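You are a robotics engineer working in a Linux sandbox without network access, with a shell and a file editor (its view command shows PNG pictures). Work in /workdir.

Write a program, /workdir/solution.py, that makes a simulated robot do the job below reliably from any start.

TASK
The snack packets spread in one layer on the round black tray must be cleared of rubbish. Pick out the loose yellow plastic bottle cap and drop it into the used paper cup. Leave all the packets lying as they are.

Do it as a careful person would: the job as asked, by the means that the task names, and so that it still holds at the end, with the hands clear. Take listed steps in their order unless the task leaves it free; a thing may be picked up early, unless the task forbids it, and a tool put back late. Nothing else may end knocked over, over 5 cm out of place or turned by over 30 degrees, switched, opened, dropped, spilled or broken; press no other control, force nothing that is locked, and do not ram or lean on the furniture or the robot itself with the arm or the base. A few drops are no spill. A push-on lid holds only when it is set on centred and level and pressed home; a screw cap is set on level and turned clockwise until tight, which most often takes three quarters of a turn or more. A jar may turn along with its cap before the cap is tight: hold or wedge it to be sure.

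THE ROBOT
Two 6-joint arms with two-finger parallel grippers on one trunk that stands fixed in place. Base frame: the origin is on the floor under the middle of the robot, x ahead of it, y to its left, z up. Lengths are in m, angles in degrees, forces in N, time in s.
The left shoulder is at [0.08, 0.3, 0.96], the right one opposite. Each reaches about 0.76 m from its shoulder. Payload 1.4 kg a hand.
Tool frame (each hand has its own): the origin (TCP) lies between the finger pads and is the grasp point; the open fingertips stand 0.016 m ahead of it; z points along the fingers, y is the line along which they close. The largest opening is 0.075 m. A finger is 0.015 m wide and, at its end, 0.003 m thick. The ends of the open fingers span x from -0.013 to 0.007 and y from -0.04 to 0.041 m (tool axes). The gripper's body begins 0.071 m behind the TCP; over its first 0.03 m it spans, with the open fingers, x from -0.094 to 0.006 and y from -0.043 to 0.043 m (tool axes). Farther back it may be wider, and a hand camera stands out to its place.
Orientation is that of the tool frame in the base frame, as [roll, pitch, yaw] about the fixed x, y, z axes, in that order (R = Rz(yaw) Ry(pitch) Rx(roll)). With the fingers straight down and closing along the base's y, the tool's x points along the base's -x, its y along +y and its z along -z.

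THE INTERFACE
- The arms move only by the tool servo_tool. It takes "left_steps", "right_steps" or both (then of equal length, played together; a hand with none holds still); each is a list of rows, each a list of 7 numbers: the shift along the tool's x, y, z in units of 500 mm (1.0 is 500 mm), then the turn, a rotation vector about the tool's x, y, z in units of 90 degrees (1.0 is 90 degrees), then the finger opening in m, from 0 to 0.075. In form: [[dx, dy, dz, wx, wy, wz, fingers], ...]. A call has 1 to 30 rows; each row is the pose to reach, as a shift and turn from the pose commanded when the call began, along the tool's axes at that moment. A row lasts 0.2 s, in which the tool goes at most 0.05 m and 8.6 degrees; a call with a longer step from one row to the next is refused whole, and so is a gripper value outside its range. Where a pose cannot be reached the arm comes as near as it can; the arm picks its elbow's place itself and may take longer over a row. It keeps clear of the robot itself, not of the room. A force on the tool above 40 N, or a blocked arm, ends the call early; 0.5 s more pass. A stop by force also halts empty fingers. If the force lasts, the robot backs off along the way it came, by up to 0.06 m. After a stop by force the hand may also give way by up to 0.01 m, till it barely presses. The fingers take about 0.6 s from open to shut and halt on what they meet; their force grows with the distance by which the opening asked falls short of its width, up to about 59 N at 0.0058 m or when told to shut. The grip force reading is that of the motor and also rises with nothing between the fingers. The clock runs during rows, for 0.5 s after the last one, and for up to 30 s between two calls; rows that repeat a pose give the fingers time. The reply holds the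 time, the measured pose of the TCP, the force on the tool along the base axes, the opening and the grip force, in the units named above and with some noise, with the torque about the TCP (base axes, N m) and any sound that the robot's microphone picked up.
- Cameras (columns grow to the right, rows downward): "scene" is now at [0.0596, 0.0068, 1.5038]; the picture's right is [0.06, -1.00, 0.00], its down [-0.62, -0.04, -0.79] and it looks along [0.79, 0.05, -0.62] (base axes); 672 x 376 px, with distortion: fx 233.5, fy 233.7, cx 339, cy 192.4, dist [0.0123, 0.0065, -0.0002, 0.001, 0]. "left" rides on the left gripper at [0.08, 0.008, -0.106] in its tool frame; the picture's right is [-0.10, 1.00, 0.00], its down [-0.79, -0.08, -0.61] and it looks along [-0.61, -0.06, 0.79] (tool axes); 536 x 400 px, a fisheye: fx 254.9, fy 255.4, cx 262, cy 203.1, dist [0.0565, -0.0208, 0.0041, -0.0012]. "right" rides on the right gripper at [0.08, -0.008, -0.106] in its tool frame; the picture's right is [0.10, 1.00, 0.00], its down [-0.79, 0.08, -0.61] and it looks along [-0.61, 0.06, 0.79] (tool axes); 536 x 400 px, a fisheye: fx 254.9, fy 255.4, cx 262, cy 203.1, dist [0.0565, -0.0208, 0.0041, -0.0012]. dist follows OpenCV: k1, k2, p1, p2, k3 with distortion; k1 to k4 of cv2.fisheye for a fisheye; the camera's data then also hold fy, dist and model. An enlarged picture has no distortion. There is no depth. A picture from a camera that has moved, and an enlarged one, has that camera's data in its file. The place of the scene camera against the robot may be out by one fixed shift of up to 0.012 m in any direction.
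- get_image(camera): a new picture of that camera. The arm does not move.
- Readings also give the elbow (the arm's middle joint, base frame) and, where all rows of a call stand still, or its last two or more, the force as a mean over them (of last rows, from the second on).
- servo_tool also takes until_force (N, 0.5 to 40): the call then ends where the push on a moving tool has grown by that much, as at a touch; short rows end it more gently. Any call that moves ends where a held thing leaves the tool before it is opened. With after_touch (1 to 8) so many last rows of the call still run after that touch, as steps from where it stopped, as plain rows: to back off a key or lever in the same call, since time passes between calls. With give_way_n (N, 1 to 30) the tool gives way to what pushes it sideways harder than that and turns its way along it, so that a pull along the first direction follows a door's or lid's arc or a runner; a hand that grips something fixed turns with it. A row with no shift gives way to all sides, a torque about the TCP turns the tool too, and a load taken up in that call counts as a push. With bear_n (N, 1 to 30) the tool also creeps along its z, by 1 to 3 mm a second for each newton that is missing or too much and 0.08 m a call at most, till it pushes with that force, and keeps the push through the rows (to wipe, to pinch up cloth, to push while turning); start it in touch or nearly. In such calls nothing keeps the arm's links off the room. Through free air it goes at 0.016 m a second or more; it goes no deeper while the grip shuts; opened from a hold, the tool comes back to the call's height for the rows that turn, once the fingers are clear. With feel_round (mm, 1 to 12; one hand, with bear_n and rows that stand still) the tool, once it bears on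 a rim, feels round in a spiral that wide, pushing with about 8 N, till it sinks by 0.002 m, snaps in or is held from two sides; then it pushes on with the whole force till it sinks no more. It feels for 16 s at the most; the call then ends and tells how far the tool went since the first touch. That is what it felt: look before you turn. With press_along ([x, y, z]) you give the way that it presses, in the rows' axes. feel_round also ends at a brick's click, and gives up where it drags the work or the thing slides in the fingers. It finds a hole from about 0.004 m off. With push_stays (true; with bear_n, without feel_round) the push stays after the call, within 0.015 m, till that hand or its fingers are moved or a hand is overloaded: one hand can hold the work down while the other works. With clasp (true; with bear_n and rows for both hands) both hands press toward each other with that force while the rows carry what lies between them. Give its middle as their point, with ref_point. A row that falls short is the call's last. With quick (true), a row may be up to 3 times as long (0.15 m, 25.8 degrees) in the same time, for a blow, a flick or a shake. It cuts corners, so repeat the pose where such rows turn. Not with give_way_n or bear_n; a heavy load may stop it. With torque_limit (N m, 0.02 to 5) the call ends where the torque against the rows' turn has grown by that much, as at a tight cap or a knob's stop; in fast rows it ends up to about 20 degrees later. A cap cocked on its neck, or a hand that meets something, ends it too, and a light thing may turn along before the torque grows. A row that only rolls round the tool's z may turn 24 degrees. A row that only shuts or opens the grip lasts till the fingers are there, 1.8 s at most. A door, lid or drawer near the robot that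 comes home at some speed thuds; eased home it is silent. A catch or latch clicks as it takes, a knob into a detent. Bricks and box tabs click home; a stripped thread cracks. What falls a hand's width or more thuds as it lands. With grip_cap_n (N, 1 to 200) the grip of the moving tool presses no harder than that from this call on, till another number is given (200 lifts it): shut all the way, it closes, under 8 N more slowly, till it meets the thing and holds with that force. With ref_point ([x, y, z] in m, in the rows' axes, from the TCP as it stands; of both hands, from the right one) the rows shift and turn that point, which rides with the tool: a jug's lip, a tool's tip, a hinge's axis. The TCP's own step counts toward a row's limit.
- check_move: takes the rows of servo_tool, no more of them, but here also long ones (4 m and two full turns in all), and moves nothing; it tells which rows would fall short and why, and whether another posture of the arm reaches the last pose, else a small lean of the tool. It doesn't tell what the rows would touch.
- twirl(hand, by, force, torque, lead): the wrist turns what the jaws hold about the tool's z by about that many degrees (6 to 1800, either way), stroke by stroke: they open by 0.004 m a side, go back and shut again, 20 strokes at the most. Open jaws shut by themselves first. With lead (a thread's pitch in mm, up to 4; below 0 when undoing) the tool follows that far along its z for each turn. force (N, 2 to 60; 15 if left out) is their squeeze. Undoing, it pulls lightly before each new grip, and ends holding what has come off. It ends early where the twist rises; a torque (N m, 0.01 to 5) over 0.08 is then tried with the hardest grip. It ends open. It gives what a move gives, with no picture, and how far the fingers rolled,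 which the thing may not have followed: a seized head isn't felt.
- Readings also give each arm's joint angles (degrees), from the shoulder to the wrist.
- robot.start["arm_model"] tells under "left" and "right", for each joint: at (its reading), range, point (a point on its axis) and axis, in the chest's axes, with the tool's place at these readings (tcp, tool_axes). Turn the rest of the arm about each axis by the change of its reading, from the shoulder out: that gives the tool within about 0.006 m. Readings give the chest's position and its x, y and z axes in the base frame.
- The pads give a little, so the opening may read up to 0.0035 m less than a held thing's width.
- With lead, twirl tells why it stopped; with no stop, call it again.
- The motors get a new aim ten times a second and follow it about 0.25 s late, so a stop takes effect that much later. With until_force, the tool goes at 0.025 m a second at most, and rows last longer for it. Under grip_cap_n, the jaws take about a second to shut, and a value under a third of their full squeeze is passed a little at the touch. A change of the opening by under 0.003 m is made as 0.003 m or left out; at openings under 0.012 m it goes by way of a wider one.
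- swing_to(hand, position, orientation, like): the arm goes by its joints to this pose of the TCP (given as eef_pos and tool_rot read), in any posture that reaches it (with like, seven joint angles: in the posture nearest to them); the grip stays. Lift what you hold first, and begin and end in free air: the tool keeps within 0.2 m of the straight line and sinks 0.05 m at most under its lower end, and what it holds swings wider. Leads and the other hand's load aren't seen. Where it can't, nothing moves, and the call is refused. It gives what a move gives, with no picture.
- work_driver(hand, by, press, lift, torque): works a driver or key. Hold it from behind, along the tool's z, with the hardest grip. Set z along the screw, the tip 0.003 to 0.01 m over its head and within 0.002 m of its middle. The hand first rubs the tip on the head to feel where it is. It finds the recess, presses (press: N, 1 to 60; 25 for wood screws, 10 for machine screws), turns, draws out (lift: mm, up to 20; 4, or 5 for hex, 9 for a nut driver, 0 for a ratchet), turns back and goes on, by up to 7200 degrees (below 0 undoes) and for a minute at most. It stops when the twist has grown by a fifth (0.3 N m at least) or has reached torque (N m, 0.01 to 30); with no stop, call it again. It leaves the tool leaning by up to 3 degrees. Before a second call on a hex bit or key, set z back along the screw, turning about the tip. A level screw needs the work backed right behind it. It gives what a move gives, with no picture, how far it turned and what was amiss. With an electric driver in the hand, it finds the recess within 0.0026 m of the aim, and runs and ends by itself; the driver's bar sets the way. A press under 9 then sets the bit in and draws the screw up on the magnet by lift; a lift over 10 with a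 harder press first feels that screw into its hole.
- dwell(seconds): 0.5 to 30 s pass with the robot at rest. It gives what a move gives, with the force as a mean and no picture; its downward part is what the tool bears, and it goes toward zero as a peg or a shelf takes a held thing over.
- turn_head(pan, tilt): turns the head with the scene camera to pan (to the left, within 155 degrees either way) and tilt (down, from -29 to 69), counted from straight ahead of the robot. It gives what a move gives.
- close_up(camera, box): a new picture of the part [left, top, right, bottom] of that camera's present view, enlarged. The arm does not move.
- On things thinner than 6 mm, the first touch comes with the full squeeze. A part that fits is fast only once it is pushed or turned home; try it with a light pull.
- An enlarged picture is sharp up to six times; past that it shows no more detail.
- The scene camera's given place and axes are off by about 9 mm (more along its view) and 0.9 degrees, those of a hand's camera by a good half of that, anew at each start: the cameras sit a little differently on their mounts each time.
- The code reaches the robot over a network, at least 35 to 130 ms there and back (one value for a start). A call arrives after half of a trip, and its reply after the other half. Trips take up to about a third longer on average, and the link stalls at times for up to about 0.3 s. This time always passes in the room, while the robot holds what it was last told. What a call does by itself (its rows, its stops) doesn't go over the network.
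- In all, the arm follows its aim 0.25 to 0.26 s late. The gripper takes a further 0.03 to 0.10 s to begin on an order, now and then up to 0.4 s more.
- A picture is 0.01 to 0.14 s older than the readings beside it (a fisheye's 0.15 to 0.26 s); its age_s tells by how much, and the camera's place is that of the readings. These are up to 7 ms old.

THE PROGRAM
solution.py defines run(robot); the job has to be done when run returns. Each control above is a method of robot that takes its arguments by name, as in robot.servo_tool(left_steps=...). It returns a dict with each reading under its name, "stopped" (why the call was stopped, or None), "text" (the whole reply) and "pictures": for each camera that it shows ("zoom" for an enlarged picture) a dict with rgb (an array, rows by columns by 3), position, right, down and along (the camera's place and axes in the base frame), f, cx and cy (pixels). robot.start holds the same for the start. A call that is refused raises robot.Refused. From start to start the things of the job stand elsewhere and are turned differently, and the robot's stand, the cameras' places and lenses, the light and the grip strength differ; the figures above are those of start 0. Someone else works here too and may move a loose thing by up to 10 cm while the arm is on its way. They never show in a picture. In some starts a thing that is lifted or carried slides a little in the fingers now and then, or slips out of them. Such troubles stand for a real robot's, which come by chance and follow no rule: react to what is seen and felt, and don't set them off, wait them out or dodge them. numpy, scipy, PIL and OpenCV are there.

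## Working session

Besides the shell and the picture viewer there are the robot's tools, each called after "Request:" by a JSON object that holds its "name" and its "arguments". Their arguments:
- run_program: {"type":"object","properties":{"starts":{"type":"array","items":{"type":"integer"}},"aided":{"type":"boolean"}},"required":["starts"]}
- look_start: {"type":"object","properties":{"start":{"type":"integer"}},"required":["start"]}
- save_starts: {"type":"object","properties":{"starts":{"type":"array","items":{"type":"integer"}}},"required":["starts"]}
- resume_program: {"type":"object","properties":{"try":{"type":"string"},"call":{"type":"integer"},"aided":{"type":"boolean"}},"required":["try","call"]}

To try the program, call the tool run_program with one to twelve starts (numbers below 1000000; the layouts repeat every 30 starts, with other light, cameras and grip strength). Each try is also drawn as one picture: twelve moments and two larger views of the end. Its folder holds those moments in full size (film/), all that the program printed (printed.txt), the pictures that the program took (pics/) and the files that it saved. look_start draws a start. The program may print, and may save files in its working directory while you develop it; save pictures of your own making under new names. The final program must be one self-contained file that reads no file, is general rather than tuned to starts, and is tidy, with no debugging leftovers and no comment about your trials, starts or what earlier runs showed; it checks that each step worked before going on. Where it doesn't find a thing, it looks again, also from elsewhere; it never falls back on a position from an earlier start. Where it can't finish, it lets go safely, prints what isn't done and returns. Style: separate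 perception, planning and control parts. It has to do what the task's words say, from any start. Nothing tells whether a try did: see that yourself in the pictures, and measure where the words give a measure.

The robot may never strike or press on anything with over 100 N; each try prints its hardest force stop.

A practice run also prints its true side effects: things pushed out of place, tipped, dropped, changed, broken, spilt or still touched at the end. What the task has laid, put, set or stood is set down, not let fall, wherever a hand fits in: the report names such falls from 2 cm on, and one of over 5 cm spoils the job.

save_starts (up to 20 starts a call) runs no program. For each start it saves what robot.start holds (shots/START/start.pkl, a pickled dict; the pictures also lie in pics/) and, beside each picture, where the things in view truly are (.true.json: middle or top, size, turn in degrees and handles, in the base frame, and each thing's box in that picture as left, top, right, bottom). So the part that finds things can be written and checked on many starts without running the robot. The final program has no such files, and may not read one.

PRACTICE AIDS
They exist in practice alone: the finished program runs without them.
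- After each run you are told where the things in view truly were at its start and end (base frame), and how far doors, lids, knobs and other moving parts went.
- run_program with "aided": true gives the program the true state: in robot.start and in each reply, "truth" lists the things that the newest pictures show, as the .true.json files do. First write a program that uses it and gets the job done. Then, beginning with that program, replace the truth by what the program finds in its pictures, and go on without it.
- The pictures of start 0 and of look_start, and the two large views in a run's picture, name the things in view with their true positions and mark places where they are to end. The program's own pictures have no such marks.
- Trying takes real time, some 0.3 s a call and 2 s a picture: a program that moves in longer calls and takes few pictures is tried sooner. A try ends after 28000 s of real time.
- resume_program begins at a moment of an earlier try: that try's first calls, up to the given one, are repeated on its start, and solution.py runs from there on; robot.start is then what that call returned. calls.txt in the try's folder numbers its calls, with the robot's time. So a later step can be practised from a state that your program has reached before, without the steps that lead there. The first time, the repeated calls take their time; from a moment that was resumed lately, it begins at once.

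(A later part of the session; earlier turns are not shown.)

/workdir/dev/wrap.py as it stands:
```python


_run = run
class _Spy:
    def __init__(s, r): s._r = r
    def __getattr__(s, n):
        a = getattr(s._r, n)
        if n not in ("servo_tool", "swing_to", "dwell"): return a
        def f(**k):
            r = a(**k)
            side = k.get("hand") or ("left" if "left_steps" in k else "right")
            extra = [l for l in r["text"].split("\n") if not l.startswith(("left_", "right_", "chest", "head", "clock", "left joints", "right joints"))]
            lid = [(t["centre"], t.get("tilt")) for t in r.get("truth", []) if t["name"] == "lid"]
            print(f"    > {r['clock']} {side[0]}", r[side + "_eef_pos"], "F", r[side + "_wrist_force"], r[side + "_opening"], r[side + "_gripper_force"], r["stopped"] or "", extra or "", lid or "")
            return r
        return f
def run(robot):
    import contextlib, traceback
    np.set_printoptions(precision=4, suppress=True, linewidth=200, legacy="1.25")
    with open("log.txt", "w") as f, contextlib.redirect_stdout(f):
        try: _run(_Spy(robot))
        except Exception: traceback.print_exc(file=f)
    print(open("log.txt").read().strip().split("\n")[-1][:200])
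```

```bash
cd /workdir && cat build.sh && wc -l dev/*.py && cat dev/p0.py dev/p1.py
```

```text
cd /workdir
if [ "$1" = final ]; then cat dev/p[0-4].py | grep -v '#DBG' > solution.py; else cat dev/p[0-4].py $1 dev/wrap.py > solution.py; fi
python3 -c "import ast;ast.parse(open('solution.py').read())"
    4 dev/ed.py
   28 dev/exp1.py
   20 dev/exp2.py
   13 dev/exp3.py
   57 dev/lib0.py
   10 dev/off.py
  143 dev/p0.py
  256 dev/p1.py
  180 dev/p2.py
  127 dev/p3.py
  229 dev/p4.py
    9 dev/t1.py
   23 dev/t2.py
   24 dev/tips.py
   23 dev/wrap.py
 1146 total
"""Pick the yellow bottle cap off the snack tray and drop it into the paper cup.

The head camera finds the tray, the packets, the cap and the cup. The arm's
readings are too coarse for a cap this low, so the hand's camera, set true by
its own fingertips, guides the last centimetres to the cap and to the cup.

Parts: geometry, perception, planning, control, the job.
Lengths are in metres and angles in degrees, in the base frame unless noted.
"""
from dataclasses import dataclass
from itertools import product

import cv2
import numpy as np
from scipy.ndimage import map_coordinates
from scipy.optimize import least_squares, minimize
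from scipy.spatial.transform import Rotation

UP = np.array([0.0, 0.0, 1.0])

# The things. The place of each is the middle of its underside.
CAP_RADIUS, CAP_HEIGHT = 0.020, 0.015
CAP_PROFILE = [(CAP_RADIUS, 0.0), (CAP_RADIUS, 0.013), (0.0185, CAP_HEIGHT)]
CAP_MIDDLE = CAP_HEIGHT / 2 * UP
GLARE_SINE = 0.33  # seen from a lower angle than this, the cap's top glares white
TRAY_RADIUS, TRAY_HEIGHT, TRAY_FLOOR, TRAY_WALL = 0.175, 0.024, 0.004, 0.014
PACKET_HEIGHT = 0.029
CUP_HEIGHT, CUP_RIM, CUP_TOP, CUP_FOOT = 0.113, 0.045, 0.0425, 0.029
CUP_MOUTH = CUP_HEIGHT * UP
CUP_SLEEVE, CUP_STRIPE = (0.024, 0.0895), (0.046, 0.067)

# The hand, in its tool frame. TIP lies midway between the fingers' lower front corners.
TIP = np.array([0.005, 0.0, 0.016])
TIP_OUTSET = 0.0016
FULL_OPENING = 0.075
GRIP_FORCE = 15.0
ATTEMPTS = 8


class Failed(Exception):
    """The job cannot be finished."""


class Interrupted(Exception):
    """A step did not work, and may be tried again."""


# ------------------------------------------------------------------ geometry

def unit(v):
    v = np.asarray(v, float)
    return v / np.linalg.norm(v, axis=-1, keepdims=True)


def level(heading):
    """The level unit vector with this heading."""
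    return np.array([np.cos(np.radians(heading)), np.sin(np.radians(heading)), 0.0])


def turn(vector):
    """The rotation matrix of a rotation vector."""
    return Rotation.from_rotvec(vector, degrees=True).as_matrix()


def turn_vector(matrix):
    return Rotation.from_matrix(matrix).as_rotvec(degrees=True)


def hand_axes(heading, lean, roll=0.0):
    """Tool axes with the fingers leaning from straight down toward a heading.

    Without roll they close along a level line and the camera hangs below them.
    """
    return Rotation.from_euler("ZYZ", [heading, 180.0 - lean, roll], degrees=True).as_matrix()


def rings(profile, count=60):
    """Points round an upright body, from its (radius, height) pairs."""
    a = np.linspace(0.0, 2.0 * np.pi, count, endpoint=False)
    return np.vstack([np.c_[r * np.cos(a), r * np.sin(a), np.full(count, h)] for r, h in profile])


@dataclass
class Pose:
    place: np.ndarray
    axes: np.ndarray

    @classmethod
    def with_point(cls, local, place, axes):
        """The pose with these axes that brings its point `local` to `place`."""
        return cls(place - axes @ local, axes)

    def point(self, local):
        return self.place + np.asarray(local) @ self.axes.T

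    def local(self, point):
        return (point - self.place) @ self.axes

    def shifted(self, by):
        return Pose(self.place + by, self.axes)


class View:
    """A picture with its camera's model; `shift` corrects the camera's place, in its own axes."""

    def __init__(self, picture, shift=(0.0, 0.0, 0.0)):
        self.rgb = np.asarray(picture["rgb"], np.float32)
        self.height, self.width = self.rgb.shape[:2]
        self.axes = np.array([picture["right"], picture["down"], picture["along"]], float)
        self.place = np.asarray(picture["position"], float) + np.asarray(shift) @ self.axes
        self.f = picture["f"]
        self.matrix = np.array([[self.f, 0.0, picture["cx"]],
                                [0.0, picture.get("fy", self.f), picture["cy"]], [0.0, 0.0, 1.0]])
        self.dist = np.array(picture.get("dist", np.zeros(5)), float)
        self.lens = cv2.fisheye if picture.get("model") == "fisheye" else cv2

    def project(self, points):
        points = np.asarray(points, float)
        local = ((points - self.place) @ self.axes.T).reshape(-1, 1, 3)
        local[..., 2] = np.maximum(local[..., 2], 1e-3)
        pixels = self.lens.projectPoints(local, np.zeros(3), np.zeros(3), self.matrix, self.dist)[0]
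        return np.clip(pixels, -1e4, 1e4).reshape(points.shape[:-1] + (2,))

    def rays(self, pixels):
        pixels = np.asarray(pixels, float)
        flat = self.lens.undistortPoints(pixels.reshape(-1, 1, 2), self.matrix, self.dist)[:, 0]
        return unit(np.c_[flat, np.ones(len(flat))] @ self.axes).reshape(pixels.shape[:-1] + (3,))

    def at_height(self, pixel, z):
        ray = self.rays(pixel)
        return self.place + ray * (z - self.place[2]) / min(ray[2], -1e-3)

    def shows(self, points, border=0):
        pixels = self.project(points)
        return bool(np.all((pixels > border) & (pixels < (self.width - border, self.height - border))))

    def from_above(self, xs, ys, z):
        """The picture laid flat on the plane at height z; rows follow xs and columns ys."""
        x, y = np.meshgrid(xs, ys, indexing="ij")
        pixels = self.project(np.dstack([x, y, np.full(x.shape, z)])).astype(np.float32)
        return cv2.remap(self.rgb, pixels, None, cv2.INTER_LINEAR, borderMode=cv2.BORDER_REPLICATE)


# ---------------------------------------------------------------- perception

def blur(image, sigma):
    return cv2.GaussianBlur(image, (0, 0), sigma)


def sample(image, pixels):
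    return map_coordinates(image, [pixels[..., 1], pixels[..., 0]], order=1, mode="nearest")


def blobs(mask, least):
    """The pixels (column, row) of each patch of the mask that has at least `least` of them."""
    mask = cv2.morphologyEx(mask.astype(np.uint8), cv2.MORPH_OPEN, np.ones((3, 3), np.uint8))
    count, labels, stats, _ = cv2.connectedComponentsWithStats(mask)
    return [np.argwhere(labels == k)[:, ::-1] for k in range(1, count)
            if stats[k, cv2.CC_STAT_AREA] >= least]


def yellowness(rgb):
    r, g, b = np.moveaxis(rgb, -1, 0)
    return (np.minimum(r, g) - b) / (np.maximum(r, g) + 20.0)


def outline(view, points, count=72):
    """The points on the outline of a convex body, with its outward normals in the picture."""
    pixels = view.project(points)
    hull = cv2.convexHull(pixels.astype(np.float32), returnPoints=False)[:, 0]
    hull = np.append(hull, hull[0])
    along = np.r_[0.0, np.cumsum(np.linalg.norm(np.diff(pixels[hull], axis=0), axis=1))]
    stops = np.linspace(0.0, along[-1], count, endpoint=False)
    picked = np.column_stack([np.interp(stops, along, column) for column in points[hull].T])
    pixels = view.project(picked)
    tangents = unit(np.roll(pixels, -1, axis=0) - np.roll(pixels, 1, axis=0) + 1e-9)
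    return picked, np.c_[tangents[:, 1], -tangents[:, 0]]


def find_edges(view, inside, pixels, normals, reach):
    """The sharpest change of colour along each normal where the `inside` map falls."""
    steps = np.arange(-reach - 3, reach + 4)
    lines = pixels[:, None] + normals[:, None] * steps[:, None]
    colours = np.dstack([sample(view.rgb[..., k], lines) for k in range(3)])
    change = np.linalg.norm(np.gradient(colours, axis=1), axis=2)
    values = sample(inside, lines)
    fall = values[:, :-6] - values[:, 6:]
    best = np.argmax(np.sqrt(change[:, 3:-3]) * fall, axis=1)
    rows = np.arange(len(pixels))
    near = best[:, None] + 3 + np.arange(-2, 3)
    weights = change[rows[:, None], near] ** 2 + 1e-9
    offsets = (steps[near] * weights).sum(axis=1) / weights.sum(axis=1)
    return pixels + normals * offsets[:, None], fall[rows, best] > 0.06


def fit_cap(view, yellow, pose, reach, may_tilt):
    """Fit the cap's outline to the edges of the yellow; gives its pose and the share that fits."""
    eye = unit(pose.local(view.place))
    for reach in (reach, reach // 2 + 2, 3):
        points, normals = outline(view, pose.point(rings(CAP_PROFILE)))
        edges, found = find_edges(view, yellow, view.project(points), normals, reach)
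        local = pose.local(points)
        far_top = (local[:, 2] > CAP_HEIGHT / 2) & (local[:, :2] @ eye[:2] < -0.002)
        used = ~far_top | (eye[2] > GLARE_SINE)

        def moved(x):
            tilt = turn([x[3], x[4], 0.0]) if may_tilt and eye[2] > GLARE_SINE else np.eye(3)
            return Pose(pose.place + x[:3] / 1000.0, tilt @ pose.axes)

        def misses(x):
            return ((view.project(moved(x).point(local)) - edges) * normals).sum(axis=1)[used & found]

        x = least_squares(lambda x: np.r_[misses(x), 0.01 * x[:3], 0.1 * x[3:]],
                          np.zeros(5), loss="cauchy", f_scale=reach / 4.0, max_nfev=30).x
        share = np.sum(np.abs(misses(x)) < 1.5) / used.sum()
        pose = moved(x)
    return pose, share


def ring_scores(flat, radius):
    """How well a dark disc of this radius, in cells, fits at each cell of a flattened picture."""
    gx, gy = np.gradient(np.log(blur(flat.max(axis=2), 1.2) + 10.0))
    strength = np.hypot(gx, gy) + 0.04
    half = int(radius) + 3
    i, j = np.mgrid[-half:half + 1, -half:half + 1]
    distance = np.hypot(i, j) + 1e-9
    ring = np.exp(-(distance - radius) ** 2) * (i > -0.6 * distance)  # wall and shadow blur the near side
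    ring /= ring.sum() * distance
    return cv2.filter2D(gx / strength, -1, ring * i) + cv2.filter2D(gy / strength, -1, ring * j)


def find_tray(view, heights, near=(0.75, 0.0), span=0.7, cell=0.005):
    """The tray's place, on the counter height among `heights` that suits its size, or None."""
    middle = np.mean(heights) + TRAY_HEIGHT
    xs, ys = (centre + np.arange(-span, span, cell) for centre in near[:2])
    flat = view.from_above(xs, ys, middle)
    best, place = 0.3, None
    for height in heights:
        scale = (view.place[2] - height - TRAY_HEIGHT) / (view.place[2] - middle)
        scores = ring_scores(flat, TRAY_RADIUS / scale / cell)
        if scores.max() > best:
            row, column = np.unravel_index(scores.argmax(), scores.shape)
            rim = view.place + ([xs[row], ys[column], middle] - view.place) * scale
            best, place = scores.max(), rim - TRAY_HEIGHT * UP
    return place


def find_packets(view, tray, cap):
    """The outlines, as polygons in x and y, of the packets on the tray."""
    cell = 0.002
    xs, ys = (centre + np.arange(-TRAY_RADIUS, TRAY_RADIUS, cell) for centre in tray[:2])
    z = tray[2] + TRAY_FLOOR + PACKET_HEIGHT / 2
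    flat = view.from_above(xs, ys, z)
    x, y = np.meshgrid(xs, ys, indexing="ij")
    spot = view.at_height(view.project(cap + CAP_HEIGHT / 2 * UP), z)
    free = ((np.hypot(x - tray[0], y - tray[1]) < TRAY_RADIUS - TRAY_WALL)
            & (np.hypot(x - spot[0], y - spot[1]) > CAP_RADIUS + 0.009))
    bright = flat.max(axis=2)
    coloured = (bright - flat.min(axis=2)) / (bright + 20.0) > 0.3
    mask = free & (coloured | (bright > 1.6 * np.median(bright[free]) + 40.0))
    return [cv2.convexHull(np.float32(np.c_[xs[cells[:, 1]], ys[cells[:, 0]]]))[:, 0]
            for cells in blobs(mask, 0.0008 / cell ** 2)]


def cap_tint(view, yellow, pose):
    """How yellow the wall of a supposed cap is; 0 if print shows on its top."""
    eye = unit(pose.local(view.place))
    wall = rings([(CAP_RADIUS, CAP_HEIGHT / 2)])
    wall = wall[wall[:, :2] @ unit(eye[:2]) > CAP_RADIUS / 2]
    top = rings([(part * CAP_RADIUS, CAP_HEIGHT) for part in (0.25, 0.5, 0.75)])
    if eye[2] > 0.5 and np.percentile(sample(yellow, view.project(pose.point(top))), 15) < 0.12:
        return 0.0
    return np.median(sample(yellow, view.project(pose.point(wall))))


def find_cap(view, near, radius, may_tilt=False):
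    """The pose of the cap, a deep yellow disc within `radius` of the pose `near`, or None.

    Its size in the picture gives its distance.
    """
    yellow = yellowness(blur(view.rgb, 1.0))
    distance = np.linalg.norm(near.place - view.place)
    least = 0.5 * (view.f * CAP_RADIUS / (distance + radius)) ** 2
    best, cap = 0.0, None
    for threshold in (0.22, 0.32, 0.42, 0.5, 0.57, 0.64):
        for pixels in blobs(yellow > threshold, least):
            hull = cv2.convexHull(pixels.astype(np.float32))
            sight = view.rays(pixels.mean(axis=0))
            width = np.ptp(view.rays(hull[:, 0]) @ unit(np.cross(sight, near.axes[:, 2])))
            middle = view.place + sight * 2.0 * CAP_RADIUS / width
            if (len(pixels) < 0.6 * cv2.contourArea(hull)
                    or np.linalg.norm(middle - near.place) > radius + 0.15 * distance):
                continue
            pose, share = fit_cap(view, yellow, Pose.with_point(CAP_MIDDLE, middle, near.axes),
                                  int(np.clip(0.12 * width * view.f, 3, 20)), may_tilt)
            tint = cap_tint(view, yellow, pose)
            score = share + tint - 0.003 * np.linalg.norm(turn_vector(pose.axes @ near.axes.T))
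            if share > 0.55 and tint > 0.33 and score > best and np.linalg.norm(pose.place - near.place) < radius:
                best, cap = score, pose
                cap.dbg = (round(share, 2), round(float(tint), 2))  #DBG
    return cap


def tanness(rgb):
    """From -1 to 1: how much each pixel looks like the cup's card sleeve."""
    r, g, b = np.moveaxis(rgb, -1, 0)
    warmth = (r - b) / (r + 20.0)
    hue = (g - b) / np.maximum(r - b, 1.0)
    return np.clip(np.minimum(warmth - 0.3, 0.27 - np.abs(hue - 0.54)) / 0.06, -1.0, 1.0)


def cup_bands(origin, rays):
    """Which rays, in the cup's own frame, meet its sleeve, its dark stripe and its white top."""
    slope = (CUP_TOP - CUP_FOOT) / CUP_HEIGHT
    radius = CUP_FOOT + slope * origin[2]
    a = rays[:, 0] ** 2 + rays[:, 1] ** 2 - (slope * rays[:, 2]) ** 2
    b = rays[:, :2] @ origin[:2] - radius * slope * rays[:, 2]
    root = b * b - a * (origin[:2] @ origin[:2] - radius ** 2)
    distance = (-b - np.sqrt(np.maximum(root, 0.0))) / np.maximum(a, 1e-9)
    z = np.where((root > 0.0) & (distance > 0.0), origin[2] + distance * rays[:, 2], -1.0)
    stripe = (z > CUP_STRIPE[0]) & (z < CUP_STRIPE[1])
    sleeve = (z > CUP_SLEEVE[0]) & (z < CUP_SLEEVE[1]) & ~stripe
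    return sleeve, stripe, (z > CUP_SLEEVE[1]) & (z < CUP_HEIGHT)


def fit_cup(view, guess, spans, axes=np.eye(3)):
    """Slide the cup's model over the picture within `spans`; gives its place and the match, 0 to 1."""
    size = view.f * CUP_HEIGHT / np.linalg.norm(guess + CUP_HEIGHT / 2 * UP - view.place)
    stride = int(np.clip(size / 40, 1, 6))
    pixels = np.mgrid[0:view.width:stride, 0:view.height:stride].reshape(2, -1).T
    pixels = pixels[np.linalg.norm(pixels - view.project(guess + CUP_HEIGHT / 2 * UP), axis=1) < size]
    if len(pixels) < 50:
        return guess, 0.0
    colours = blur(view.rgb, 0.4 * stride)[pixels[:, 1], pixels[:, 0]]
    rays, tan, light = view.rays(pixels) @ axes, tanness(colours), colours.mean(axis=1)
    spans = np.asarray(spans)

    def bands(x):
        return cup_bands((view.place - guess - CUP_MOUTH - x * spans) @ axes + CUP_MOUTH, rays)

    def cost(x):
        return -tan[bands(x)[0]].sum()

    start = np.array(min(product(*(np.linspace(-1, 1, 7) if s else [0.0] for s in spans)), key=cost))
    x = minimize(cost, start, method="Nelder-Mead", options={
        "initial_simplex": np.vstack([start - 0.08, start + 0.25 * np.eye(3)]), "maxfev": 250}).x
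    sleeve, stripe, top = bands(x)
    if sleeve.sum() < 30 or top.sum() < 10:
        return guess, 0.0
    match = np.mean(tan[sleeve] > 0) * np.mean((tan[top] < 0) & (light[top] > 0.7 * np.median(light[sleeve])))
    if stripe.sum() > 0.2 * sleeve.sum():
        match *= min(1.0, 1.5 * np.mean(light[stripe] < 0.7 * np.median(light[sleeve])))
    return guess + x * spans, match


def find_cup(view, counter):
    """The place of the paper cup on a counter of this height, seen from above, or None."""
    guesses = []
    for pixels in blobs(tanness(blur(view.rgb, 0.8)) > 0.0, 1e-4 * view.f ** 2):
        guess = view.at_height(pixels.mean(axis=0), counter + CUP_HEIGHT / 2) - CUP_HEIGHT / 2 * UP
        if 0.35 < guess[0] < 1.2 and abs(guess[1]) < 0.9:
            guesses.append(guess)
    fits = [fit_cup(view, guess, (0.04, 0.03, 0.0)) for guess in guesses]
    place, match = max(fits, key=lambda fit: fit[1], default=(None, 0.0))
    return place if match > 0.5 else None


def shows_cap_in_cup(view, cup):
    """Whether a view down into the cup shows a good part of the cap."""
    sight = cup + CAP_HEIGHT * UP - view.place
    area = np.pi * (view.f * CAP_RADIUS / np.linalg.norm(sight)) ** 2
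    return any(view.rays(pixels.mean(axis=0)) @ unit(sight) > np.cos(np.radians(14.0))
               for pixels in blobs(yellowness(blur(view.rgb, 1.0)) > 0.42, 0.2 * area))


def find_camera_shift(pictures, openings, hand):
    """How far a hand's camera is from its stated place, from two pictures of the fingers.

    The hand stands still and only the opening differs, so what is darker in one
    picture than in the other is a finger. Gives None if the tips are not clear.
    """
    views = [View(picture) for picture in pictures]
    greys = [blur(view.rgb.mean(axis=2), 1.0) + 5.0 for view in views]
    tips, seen = [], []
    for view, own, other, opening in zip(views, greys, greys[::-1], openings):
        ends = [pixels[pixels[:, 1] <= pixels[:, 1].min() + 2].mean(axis=0) - (0.0, 1.5)
                for pixels in blobs(own / other < 0.65 * np.median(own / other), 300)]
        if len(ends) < 2:
            return None
        for side in (-1, 1):
            tips.append(hand.point(TIP + (0.0, side * (opening / 2 + TIP_OUTSET), 0.0)))
            expected = view.project(tips[-1])
            seen.append(min(ends, key=lambda end: np.linalg.norm(end - expected)))
    tips, view = np.array(tips), views[0]
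    fit = least_squares(lambda x: (view.project(tips - x @ view.axes / 1000.0) - seen).ravel(), np.zeros(3))
    print("shift", fit.x.round(1), fit.fun.round(1))  #DBG
    return fit.x / 1000.0 if np.abs(fit.fun).max() < 0.007 * view.f else None
```

```bash
cd /workdir && cat dev/p2.py dev/p3.py
```

```text
# ------------------------------------------------------------------ planning

class Reach:
    """What poses an arm can take, from the lengths and ranges of its model."""

    def __init__(self, start, side):
        model = start["arm_model"][side]
        points = np.array(model["point"]) + start["chest position"]
        axis = np.array(model["axis"][5])
        wrist = points[5] + axis * ((points[6] - points[5]) @ axis)
        upper, fore = points[3] - points[1], points[4] - points[3]
        self.base = np.r_[points[0, :2], points[1, 2]]
        self.outset = np.linalg.norm(points[1] - self.base)
        self.upper, self.fore = np.linalg.norm(upper), np.linalg.norm(fore)
        self.link = np.linalg.norm(wrist - points[4])
        self.wrist = np.array(model["tool_axes"]) @ (wrist - model["tcp"] - start["chest position"])
        self.straight = model["at"][3] - np.degrees(np.arccos(unit(upper) @ unit(fore)))
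        self.half_ranges = np.ptp(model["range"], axis=1)[4:] / 2

    def heading(self, place):
        return np.degrees(np.arctan2(place[1] - self.base[1], place[0] - self.base[0]))

    def allows(self, pose, slack=0.003):
        """Whether the pose leaves this much of the arm's length spare, and the wrist free."""
        wrist = pose.point(self.wrist)
        out = level(self.heading(wrist))
        across = np.array([-out[1], out[0], 0.0])
        swerve = pose.axes[:, 2] @ across
        link = unit(pose.axes[:, 2] - across * swerve)
        span = wrist - self.link * link - self.base - self.outset * out
        length = np.linalg.norm(span)
        if not 0.15 < length <= self.upper + self.fore - slack:
            return False
        bend = np.arccos((length ** 2 - self.upper ** 2 - self.fore ** 2) / (2 * self.upper * self.fore))
        fore = np.arctan2(span @ out, span[2]) + np.arcsin(self.upper * np.sin(bend) / length)
        pitch = np.degrees(np.arctan2(link @ out, link[2]) % (2 * np.pi) - fore) - self.straight
        under = out * link[2] - UP * (link @ out)
        roll = np.degrees(np.arctan2(under @ pose.axes[:, 1], under @ pose.axes[:, 0]))
        return bool(np.all(np.abs([pitch, np.degrees(np.arcsin(swerve)), roll]) < self.half_ranges - 2.0))

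    def drawn_in(self, pose, slack=0.0005):
        """The pose, or the nearest one toward the shoulder that the arm can take."""
        out = level(self.heading(pose.place))
        for back in np.arange(0.0, 0.15, 0.001):
            if self.allows(pose.shifted(-back * out), slack):
                return pose.shifted(-back * out)
        return pose


@dataclass
class Surroundings:
    """What the hand has to keep clear of."""
    tray: np.ndarray
    packets: list
    cup: np.ndarray

    def shifted(self, by):
        return Surroundings(self.tray + by, [np.float32(p + by[:2]) for p in self.packets], self.cup + by)

    def floor(self, place):
        """The height of the tray's floor or of the counter at a place."""
        return self.tray[2] + TRAY_FLOOR * (np.linalg.norm((place - self.tray)[..., :2], axis=-1) < TRAY_RADIUS)

    def gaps(self, points):
        """Each point's distance from the tray's rim, the packets and the cup; below 0 inside."""
        def from_prism(beside, top):
            over = points[:, 2] - top
            outside = np.hypot(np.maximum(beside, 0.0), np.maximum(over, 0.0))
            return outside + np.minimum(np.maximum(beside, over), 0.0)

        radial = np.linalg.norm(points[:, :2] - self.tray[:2], axis=1)
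        gaps = [from_prism(np.abs(radial - TRAY_RADIUS + TRAY_WALL / 2) - TRAY_WALL / 2,
                           self.tray[2] + TRAY_HEIGHT),
                from_prism(np.linalg.norm(points[:, :2] - self.cup[:2], axis=1) - CUP_RIM,
                           self.cup[2] + CUP_HEIGHT)]
        for polygon in self.packets:
            beside = np.array([-cv2.pointPolygonTest(polygon, (x, y), True) for x, y, _ in points])
            bulge = np.interp(-beside, (0.0, 0.025), (0.6, 1.0))
            gaps.append(from_prism(beside, self.tray[2] + TRAY_FLOOR + bulge * PACKET_HEIGHT))
        return np.min(gaps, axis=0)

    def room(self, points):
        """The least distance of the points from anything, the floor under them included."""
        return min(self.gaps(points).min(), (points[:, 2] - self.floor(points)).min())


def finger_points(opening):
    """Points on the outsides of the fingers, in the tool frame."""
    shape = [(0.005, 0.003, 0.016), (-0.006, 0.003, 0.016), (0.007, 0.008, 0.0), (-0.013, 0.008, 0.0),
             (0.007, 0.013, -0.02), (0.007, 0.02, -0.045), (0.006, 0.03, -0.07)]
    return np.array([(x, side * (opening / 2 + y), z) for x, y, z in shape for side in (-1, 1)])


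@dataclass
class Grasp:
    pose: Pose
    opening: float
    merit: float


def reading_error(cap):
    """A small tilt of the cap, as a hand sees it, is the error of that arm's readings."""
    return cap.axes if np.linalg.norm(turn_vector(cap.axes)) < 9.0 else np.eye(3)


def plan_grasp(reach, housing, cap, around):
    """The best grasp across the cap, as steep as the arm's reach allows, or None.

    `housing` holds points on the hand camera's housing, which sinks as the hand leans.
    """
    error = reading_error(cap)
    best = None
    for swerve in (0, -10, 10, -20, 20, -35, 35, -50, 50, -70, 70, -90, 90):
        heading = reach.heading(cap.place) + swerve
        poses = (Pose.with_point(TIP, cap.place, cap.axes @ hand_axes(heading, lean))
                 for lean in np.arange(25.0, 60.0, 0.25))
        lowest = next((pose for pose in poses if reach.allows(pose, 0.0015)), None)
        if lowest is None:
            continue
        for lift, opening in product((0.0, 0.003, 0.006), (0.066, 0.058, 0.052)):
            real = Pose.with_point(TIP, cap.place + lift * UP, error.T @ lowest.axes)
            room = around.room(real.point(housing))
            gap = around.gaps(real.point(finger_points(opening))).min()
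            merit = 2.0 * min(gap, 0.004) + 0.7 * min(room, 0.01) + 0.3 * opening - lift - 1e-4 * abs(swerve)
            if room > -0.002 and (best is None or merit > best.merit):
                best = Grasp(lowest.shifted(lift * UP), opening, merit)
                best.dbg = (swerve, np.degrees(np.arccos(-real.axes[2, 2])).round(1), lift, opening, round(room * 1000, 1), round(gap * 1000, 1))  #DBG
    print("  grasp", best and best.dbg)  #DBG
    return best


def above(reach, pose, height):
    """The pose on the way down to a grasp at this height; the way slants, to stay within reach."""
    return reach.drawn_in(pose.shifted(height * (UP - 0.5 * level(reach.heading(pose.place)))), 0.002)


def plan_view(reach, place):
    """A pose high over a place from which the hand's camera sees it."""
    heading = reach.heading(place)
    pose = Pose(place + 0.12 * UP - 0.06 * level(heading), hand_axes(heading, 42.0))
    return reach.drawn_in(pose, 0.004)


def plan_drop(reach, held, cup, height):
    """The steepest pose that puts the point `held` (tool frame) this high over the cup, or None."""
    heading = reach.heading(cup)
    for short, lean in product((0.0, 0.004, 0.008), np.arange(45.0, 108.0, 1.0)):
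        place = cup + (CUP_HEIGHT + height) * UP - short * level(heading)
        pose = Pose.with_point(held, place, hand_axes(heading, lean))
        if reach.allows(pose):
            return pose
    return None


def plan_inspection(reach, lens, cup):
    """A pose, well above the rim, from which the hand's camera sees the cup's bottom, or None."""
    heading = reach.heading(cup)
    best, plan = np.inf, None
    for swerve, lean, roll in product((0, -20, 20), range(10, 71, 10), (0, -90, 90, -110, 110, -125, 125)):
        axes = hand_axes(heading + swerve, lean, roll)
        for back, height in product((0.0, 0.03, 0.06), (0.22, 0.26, 0.3)):
            eye = cup + height * UP - back * level(heading)
            pose = Pose.with_point(lens.place, eye, axes)
            right, down, _ = unit(lens.local(pose.local(cup)))
            cost = back / height + abs(right) + abs(down + 0.3) + abs(swerve) / 100.0
            if (cost < best and abs(right) < 0.55 and -0.55 < down < -0.15 and reach.allows(pose, 0.005)
                    and pose.point(finger_points(FULL_OPENING))[:, 2].min() > cup[2] + CUP_HEIGHT + 0.05):
                best, plan = cost, pose
                pose.dbg = (swerve, lean, roll, back, height, right, down)  #DBG
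    return plan


def plan_line(reach, start, goal, stride):
    """Poses along the straight way to the goal, a row's length apart and all within reach."""
    shift, rotation = goal.place - start.place, turn_vector(goal.axes @ start.axes.T)
    count = int(max(1, np.ceil(np.linalg.norm(shift) / stride), np.ceil(np.linalg.norm(rotation) / 5.0)))
    return [reach.drawn_in(Pose(start.place + shift * part, turn(rotation * part) @ start.axes))
            for part in np.arange(1, count + 1) / count]


# ------------------------------------------------------------------- control

class Camera:
    """Takes whole and enlarged pictures; `shift` is the known error of its place."""

    def __init__(self, robot, name):
        self.robot, self.name = robot, name
        self.picture = robot.start["pictures"][name]
        self.shift = np.zeros(3)

    def look(self):
        self.picture = self.robot.get_image(camera=self.name)["pictures"][self.name]
        return View(self.picture, self.shift)

    def enlarged(self, points):
        """The picture of the part of the last whole view that holds these points."""
        view = View(self.picture, self.shift)
        pixels, size = view.project(points), np.array([view.width, view.height])
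        half = size * np.clip((np.ptp(pixels, axis=0) / size).max(), 1 / 6, 0.9) / 2
        middle = np.clip((pixels.min(axis=0) + pixels.max(axis=0)) / 2, half, size - half)
        box = [int(edge) for edge in np.r_[middle - half, middle + half]]
        return self.robot.close_up(camera=self.name, box=box)["pictures"]["zoom"]

    def look_at(self, place, radius, height):
        """An enlarged view of an upright cylinder that stands at a place."""
        return View(self.enlarged(place + rings([(radius, 0.0), (radius, height)], 12)), self.shift)


class Arm:
    """One arm: `aim` is the pose last commanded and `pose` the one read."""

    def __init__(self, robot, side):
        self.robot, self.side = robot, side
        self.reach = Reach(robot.start, side)
        self.camera = Camera(robot, side)
        self.read(robot.start)
        self.aim = self.pose
        self.fingers = FULL_OPENING
        self.unfolded = False
        view = View(self.camera.picture)
        self.lens = Pose(self.pose.local(view.place), self.pose.axes.T @ view.axes.T)

    @property
    def housing(self):
        """Points on the side of the camera's housing that faces away from the hand (tool frame)."""
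        face = np.array(list(product((-0.013, 0.0, 0.013), [-0.013], np.linspace(-0.028, -0.002, 5))))
        return self.lens.point(self.camera.shift + face)

    def read(self, reply):
        axes = Rotation.from_euler("xyz", reply[f"{self.side}_tool_rot"], degrees=True).as_matrix()
        self.pose = Pose(np.array(reply[f"{self.side}_eef_pos"]), axes)
        self.opening = reply[f"{self.side}_opening"]
        self.joints = reply[f"{self.side}_joint angles"]

    def play(self, poses, **options):
        """Send the hand through these poses, one to a row."""
        for first in range(0, len(poses), 30):
            batch = poses[first:first + 30]
            rows = [np.r_[self.aim.local(pose.place) / 0.5, turn_vector(self.aim.axes.T @ pose.axes) / 90.0,
                          self.fingers].tolist() for pose in batch]
            reply = self.robot.servo_tool(**{f"{self.side}_steps": rows}, **options)
            self.read(reply)
            self.aim = self.pose if reply["stopped"] else batch[-1]
            if reply["stopped"]:
                raise Interrupted(f"the {self.side} arm was stopped: {reply['stopped']}")

    def move(self, goal, stride=0.025):
        poses = plan_line(self.reach, self.aim, goal, stride)
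        self.play(poses + poses[-1:])

    def swing(self, goal):
        """Go to a pose in free air; this also fixes `aim` exactly, whatever went before."""
        angles = Rotation.from_matrix(goal.axes).as_euler("xyz", degrees=True)
        reply = self.robot.swing_to(hand=self.side, position=goal.place.tolist(),
                                    orientation=angles.tolist(), like=self.joints)
        self.read(reply)
        self.aim = self.pose if reply["stopped"] else goal

    def set_fingers(self, opening):
        self.fingers = opening
        self.play([self.aim] * 4, grip_cap_n=GRIP_FORCE)

    def holds_cap(self):
        return self.fingers == 0.0 and 1.5 * CAP_RADIUS < self.opening < 2.3 * CAP_RADIUS

    def rise(self, z):
        """Go up and a little back until the hand is at least this high."""
        if self.aim.place[2] < z:
            self.move(above(self.reach, self.aim, z - self.aim.place[2]), 0.015)

    def stand_by(self):
        """Wait high up and near the body, out of the head camera's way."""
        rest = Pose(self.reach.base + (0.38, 0.0, 0.17), hand_axes(0.0, 60.0))
        self.move(rest, 0.035)
        self.swing(rest)

    def unfold(self):
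        """Before its first use, lift the hand over the counter's edge and set its camera true."""
        if not self.unfolded:
            self.move(self.aim.shifted(0.1 * UP), 0.04)
            self.stand_by()
            self.unfolded = True
            self.calibrate_camera()

    def calibrate_camera(self):
        for lean in (60.0, 75.0, 45.0):
            self.move(Pose(self.aim.place, hand_axes(0.0, lean)))
            self.camera.look()
            pictures, openings = [], []
            for opening in (0.03, FULL_OPENING):
                self.set_fingers(opening)
                pictures.append(self.camera.enlarged(self.pose.point([TIP - (0, 0.06, 0), TIP + (0, 0.06, 0)])))
                openings.append(self.opening)
            shift = find_camera_shift(pictures, openings, self.pose)
            if shift is not None:
                self.camera.shift = shift
                return
        raise Failed(f"the {self.side} hand's camera does not show its fingertips")

    def see_cap(self, near, radius, may_tilt=False):
        """The cap's pose by this hand's camera, found in the whole view and measured enlarged."""
        near = find_cap(self.camera.look(), near, radius, may_tilt) or near
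        cap = find_cap(self.camera.look_at(near.place, 0.05, CAP_HEIGHT), near, 0.05, may_tilt)
        print("cap", *([None] if cap is None else (cap.place.round(4), turn_vector(cap.axes).round(1), (cap.local(self.pose.point(TIP)) * 1000).round(1), cap.dbg)))  #DBG
        return cap
```

```bash
cd /workdir && cat dev/p4.py dev/wrap.py dev/ed.py dev/off.py mont.py; ls runs | tail -30
```

```text
# ------------------------------------------------------------------- the job

class Job:
    def __init__(self, robot):
        self.robot = robot
        self.head = Camera(robot, "scene")
        self.arms = [Arm(robot, side) for side in ("left", "right")]
        self.arm = None  # the arm at work
        self.around = None
        self.picked_at = None  # the hand's pose where it took the cap
        self.error = np.eye(3)  # the tilt error of the working arm's readings there

    def do(self):
        self.survey()
        for _ in range(ATTEMPTS):
            try:
                if not self.holding():
                    self.pick_cap()
                self.drop_cap()
                self.withdraw()
                self.check_cup()
                return
            except Interrupted as why:
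                print(f"Trying again: {why}.")
                self.withdraw()
        raise Failed("too many attempts went wrong")

    def holding(self):
        return self.arm is not None and self.arm.holds_cap()

    def head_views(self):
        """Whole views from the head: straight at the counter first, then around it."""
        for pan, tilt in ((0, 42), (25, 42), (-25, 42), (0, 28), (0, 56)):
            self.robot.turn_head(pan=pan, tilt=tilt)
            yield self.head.look()

    def survey(self):
        """Find the tray, the packets on it and the cup."""
        for whole in self.head_views():
            tray = find_tray(whole, np.arange(0.7, 1.1, 0.008))
            if tray is None:
                continue
            view = self.head.look_at(tray, TRAY_RADIUS + 0.03, TRAY_HEIGHT)
            cap = find_cap(view, Pose(tray, np.eye(3)), TRAY_RADIUS + 0.05)
            if cap is None:
                continue
            tray = find_tray(view, [cap.place[2] - TRAY_FLOOR], tray, 0.26, 0.002)
            if tray is None:
                continue
            cup = find_cup(self.head.look_at(tray, 0.55, 0.0), tray[2])
            if cup is not None:
                self.around = Surroundings(tray, find_packets(view, tray, cap.place), cup)
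                print("scene", tray, cap.place, cup, len(self.around.packets), cap.dbg)  #DBG
                return
        raise Failed("the tray, the cap and the cup are not all to be seen")

    def spot_cap(self, near):
        """The cap's place by the head camera, if it lies within a hand's length or so of `near`."""
        view = self.head.look_at(near, 0.2, CAP_HEIGHT)
        near = Pose(near, np.eye(3))
        cap = find_cap(view, near, 0.3) or find_cap(view, near, 0.3, may_tilt=True)
        if cap is None:
            return None
        floor = self.around.floor(cap.place)
        print("spot", cap.place, floor, cap.dbg)  #DBG
        return view.at_height(view.project(cap.place), floor) if cap.place[2] < floor + 0.012 else cap.place

    def locate_cap(self):
        tray, cup = self.around.tray, self.around.cup
        for _ in self.head_views():
            for near in (tray, cup, 2.0 * tray - cup, 2.0 * cup - tray):
                place = self.spot_cap(near)
                if place is not None:
                    return place
        raise Failed("the cap is nowhere to be seen")

    def locate_cup(self):
        for _ in self.head_views():
            for radius in (0.2, 0.5):
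                cup = find_cup(self.head.look_at(self.around.cup, radius, CUP_HEIGHT), self.around.tray[2])
                if cup is not None:
                    self.around.cup = cup
                    print("head cup", cup)  #DBG
                    return cup
        raise Failed("the cup is nowhere to be seen")

    def hover_over_cap(self):
        """Bring the nearer hand over the cap, and make the head camera agree with that hand's."""
        place = self.locate_cap()
        arm = self.arm = min(self.arms, key=lambda arm: np.linalg.norm(place - arm.reach.base))
        arm.unfold()
        arm.fingers = FULL_OPENING
        arm.move(plan_view(arm.reach, place))
        cap = arm.see_cap(Pose(place, np.eye(3)), 0.16, may_tilt=True)
        if cap is None:
            raise Interrupted("the hand's camera does not show the cap")
        place = self.spot_cap(cap.place)
        if place is None:
            arm.stand_by()
            place = self.locate_cap()
            arm.move(plan_view(arm.reach, cap.place))
        offset = cap.place - place
        print("bias", offset * 1000, "tray", self.around.tray - place)  #DBG
        if np.linalg.norm(offset) > 0.08:
            raise Interrupted("the cameras disagree about the cap's place")
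        self.head.shift += View(self.head.picture).axes @ offset
        self.around = self.around.shifted(offset)
        return cap

    def pick_cap(self):
        cap = self.hover_over_cap()
        arm = self.arm
        for height in (0.06, 0.025):
            grasp = plan_grasp(arm.reach, arm.housing, cap, self.around)
            if grasp is None:
                raise Failed("the cap is out of reach")
            arm.move(above(arm.reach, grasp.pose, height), 0.015)
            arm.set_fingers(grasp.opening + 0.005 * (height > 0.03))
            seen = arm.see_cap(cap, 0.12, may_tilt=height > 0.03)
            if seen is None or np.linalg.norm(seen.place - cap.place) > 0.015:
                raise Interrupted("the cap is no longer where it was")
            cap = seen
        grasp = plan_grasp(arm.reach, arm.housing, cap, self.around) or grasp
        self.close_on(cap, grasp)
        self.picked_at, self.error = arm.pose, reading_error(cap)
        arm.rise(arm.pose.place[2] + 0.07)

    def close_on(self, cap, grasp):
        """Rest the fingertips on the floor either side of the cap, see that they are there, and shut."""
        arm = self.arm
        goal = grasp.pose.shifted(-0.002 * UP)
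        for _ in range(3):
            arm.move(goal, 0.006)
            arm.set_fingers(0.048)
            cap = arm.see_cap(cap, 0.05)
            if cap is None:
                raise Interrupted("the cap is not between the fingers")
            miss = cap.place - arm.pose.point(TIP)
            if np.linalg.norm(miss[:2]) > 0.015:
                break
            if np.linalg.norm(miss[:2]) < 0.005 and miss[2] > -0.008:
                arm.set_fingers(0.0)
                if arm.holds_cap():
                    return
                break
            goal = goal.shifted(0.8 * miss * (1.0, 1.0, 0.6))
            arm.fingers = grasp.opening
            arm.move(above(arm.reach, goal, 0.015))
        raise Interrupted("the fingers did not close on the cap")

    def measure_hold(self):
        """The middle of the held cap in the tool frame."""
        arm = self.arm
        axes = arm.pose.axes @ self.picked_at.axes.T @ self.error
        cap = arm.see_cap(Pose(arm.pose.point(TIP), axes), 0.04)
        if not arm.holds_cap():
            raise Interrupted("the cap has slipped out of the fingers")
        return 0.6 * TIP if cap is None else arm.pose.local(cap.point(CAP_MIDDLE))

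    def see_cup(self, near):
        """The cup's place by the working hand's camera."""
        arm = self.arm
        swing = turn(UP * (arm.reach.heading(near) - arm.reach.heading(self.picked_at.place)))
        cup, match = fit_cup(arm.camera.look(), near, (0.035, 0.035, 0.025), swing @ self.error @ swing.T)
        print("cup", cup, round(match, 2))  #DBG
        return cup if match > 0.7 else None

    def drop_cap(self):
        arm = self.arm
        held = self.measure_hold()
        cup = self.locate_cup()
        lead = np.zeros(3)
        for back, height in [(0.07, 0.045), (0.0, 0.04)] + [(0.0, 0.025)] * 5:
            pose = plan_drop(arm.reach, held, cup, height)
            if pose is None:
                raise Failed("the cup is out of reach")
            arm.move(pose.shifted(lead - back * level(arm.reach.heading(cup))))
            if back:
                held = self.measure_hold()
            cup = self.see_cup(cup)
            if cup is None:
                raise Interrupted("the cup is no longer where it was")
            miss = (cup - arm.pose.point(held)) * (1.0, 1.0, 0.0)
            print("miss", miss * 1000, arm.pose.point(held)[2] - cup[2] - CUP_HEIGHT)  #DBG
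            if height < 0.03 and np.linalg.norm(miss) < 0.01 and arm.holds_cap():
                arm.set_fingers(0.06)
                return
            if not back:
                lead += 0.5 * (pose.place - arm.pose.place) * (1.0, 1.0, 0.0)
        raise Interrupted("the cap did not come to rest over the cup")

    def withdraw(self):
        """Take the working hand clear: a full one back over the tray, an empty one to its rest."""
        arm = self.arm
        if arm is None or not arm.unfolded:
            return
        if self.holding():
            arm.rise(arm.aim.place[2] + 0.03)
            arm.move(above(arm.reach, self.picked_at, 0.1))
            arm.swing(arm.aim)
        else:
            if arm.fingers < 0.048:
                arm.set_fingers(0.052)
            arm.rise(max(arm.aim.place[2] + 0.04, self.around.tray[2] + 0.13))
            arm.stand_by()

    def check_cup(self):
        """Look down into the cup with a hand that reaches over it."""
        cup = self.locate_cup()
        for arm in sorted(self.arms, key=lambda arm: np.linalg.norm(cup - arm.reach.base)):
            pose = plan_inspection(arm.reach, arm.lens, cup)
            if pose is not None:
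                print("inspect", pose.dbg, pose.place)  #DBG
                arm.unfold()
                arm.move(pose, 0.035)
                inside = shows_cap_in_cup(arm.camera.look(), cup)
                arm.stand_by()
                if inside:
                    return
        raise Interrupted("the cap is not to be seen in the cup")


def run(robot):
    job = Job(robot)
    try:
        job.do()
        print("The cap is in the cup.")
    except (Failed, robot.Refused) as why:
        print(f"The cap is not in the cup: {why}.")


_run = run
class _Spy:
    def __init__(s, r): s._r = r
    def __getattr__(s, n):
        a = getattr(s._r, n)
        if n not in ("servo_tool", "swing_to", "dwell"): return a
        def f(**k):
            r = a(**k)
            side = k.get("hand") or ("left" if "left_steps" in k else "right")
            extra = [l for l in r["text"].split("\n") if not l.startswith(("left_", "right_", "chest", "head", "clock", "left joints", "right joints"))]
            lid = [(t["centre"], t.get("tilt")) for t in r.get("truth", []) if t["name"] == "lid"]
            print(f"    > {r['clock']} {side[0]}", r[side + "_eef_pos"], "F", r[side + "_wrist_force"], r[side + "_opening"], r[side + "_gripper_force"], r["stopped"] or "", extra or "", lid or "")
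            return r
        return f
def run(robot):
    import contextlib, traceback
    np.set_printoptions(precision=4, suppress=True, linewidth=200, legacy="1.25")
    with open("log.txt", "w") as f, contextlib.redirect_stdout(f):
        try: _run(_Spy(robot))
        except Exception: traceback.print_exc(file=f)
    print(open("log.txt").read().strip().split("\n")[-1][:200])
def sub(f,a,b):
    f='/workdir/dev/'+f+'.py'; s=open(f).read(); assert s.count(a)==1,(f,a,s.count(a)); open(f,'w').write(s.replace(a,b))
def cut(f,a,b,new=''):
    f='/workdir/dev/'+f+'.py'; s=open(f).read(); i=s.index(a); j=s.index(b,i) if b else len(s); open(f,'w').write(s[:i]+new+s[j:])
import json,glob,time,pickle,sys
from PIL import Image
for n in ('p0','p1','p2'): exec(compile(open(f'/workdir/dev/{n}.py').read(),n,'exec'))
np.set_printoptions(precision=1,suppress=True,linewidth=200)
def pic(f):
    j=json.load(open(f[:-4]+'.json')); j['rgb']=np.array(Image.open(f).convert('RGB')); return j
def draw(v,pts,col=(0,255,0),im=None):
    im=v.rgb.astype(np.uint8).copy() if im is None else im
    for u in v.project(pts): cv2.circle(im,(int(round(u[0])),int(round(u[1]))),0,col,-1)
    return im
import sys
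from PIL import Image, ImageDraw
out=sys.argv[1]; cols=int(sys.argv[2]); sc=float(sys.argv[3]); fs=sys.argv[4:]
ims=[Image.open(f).convert('RGB') for f in fs]
ims=[i.resize((int(i.width*sc),int(i.height*sc)),Image.LANCZOS) for i in ims]
w=max(i.width for i in ims); h=max(i.height for i in ims)
M=Image.new('RGB',(w*cols,h*((len(ims)+cols-1)//cols)))
for k,i in enumerate(ims):
    ImageDraw.Draw(i).text((3,3),'/'.join(fs[k].split('/')[-3::2]),fill=(255,0,255))
    M.paste(i,((k%cols)*w,(k//cols)*h))
M.save(out)
002_start0
003_start0
003_start1
003_start3
003_start6
004_start0
005_start0
006_start0
007_start1
007_start10
007_start11
007_start12
007_start2
007_start3
007_start4
007_start5
007_start6
007_start7
007_start8
007_start9
008_start10
```

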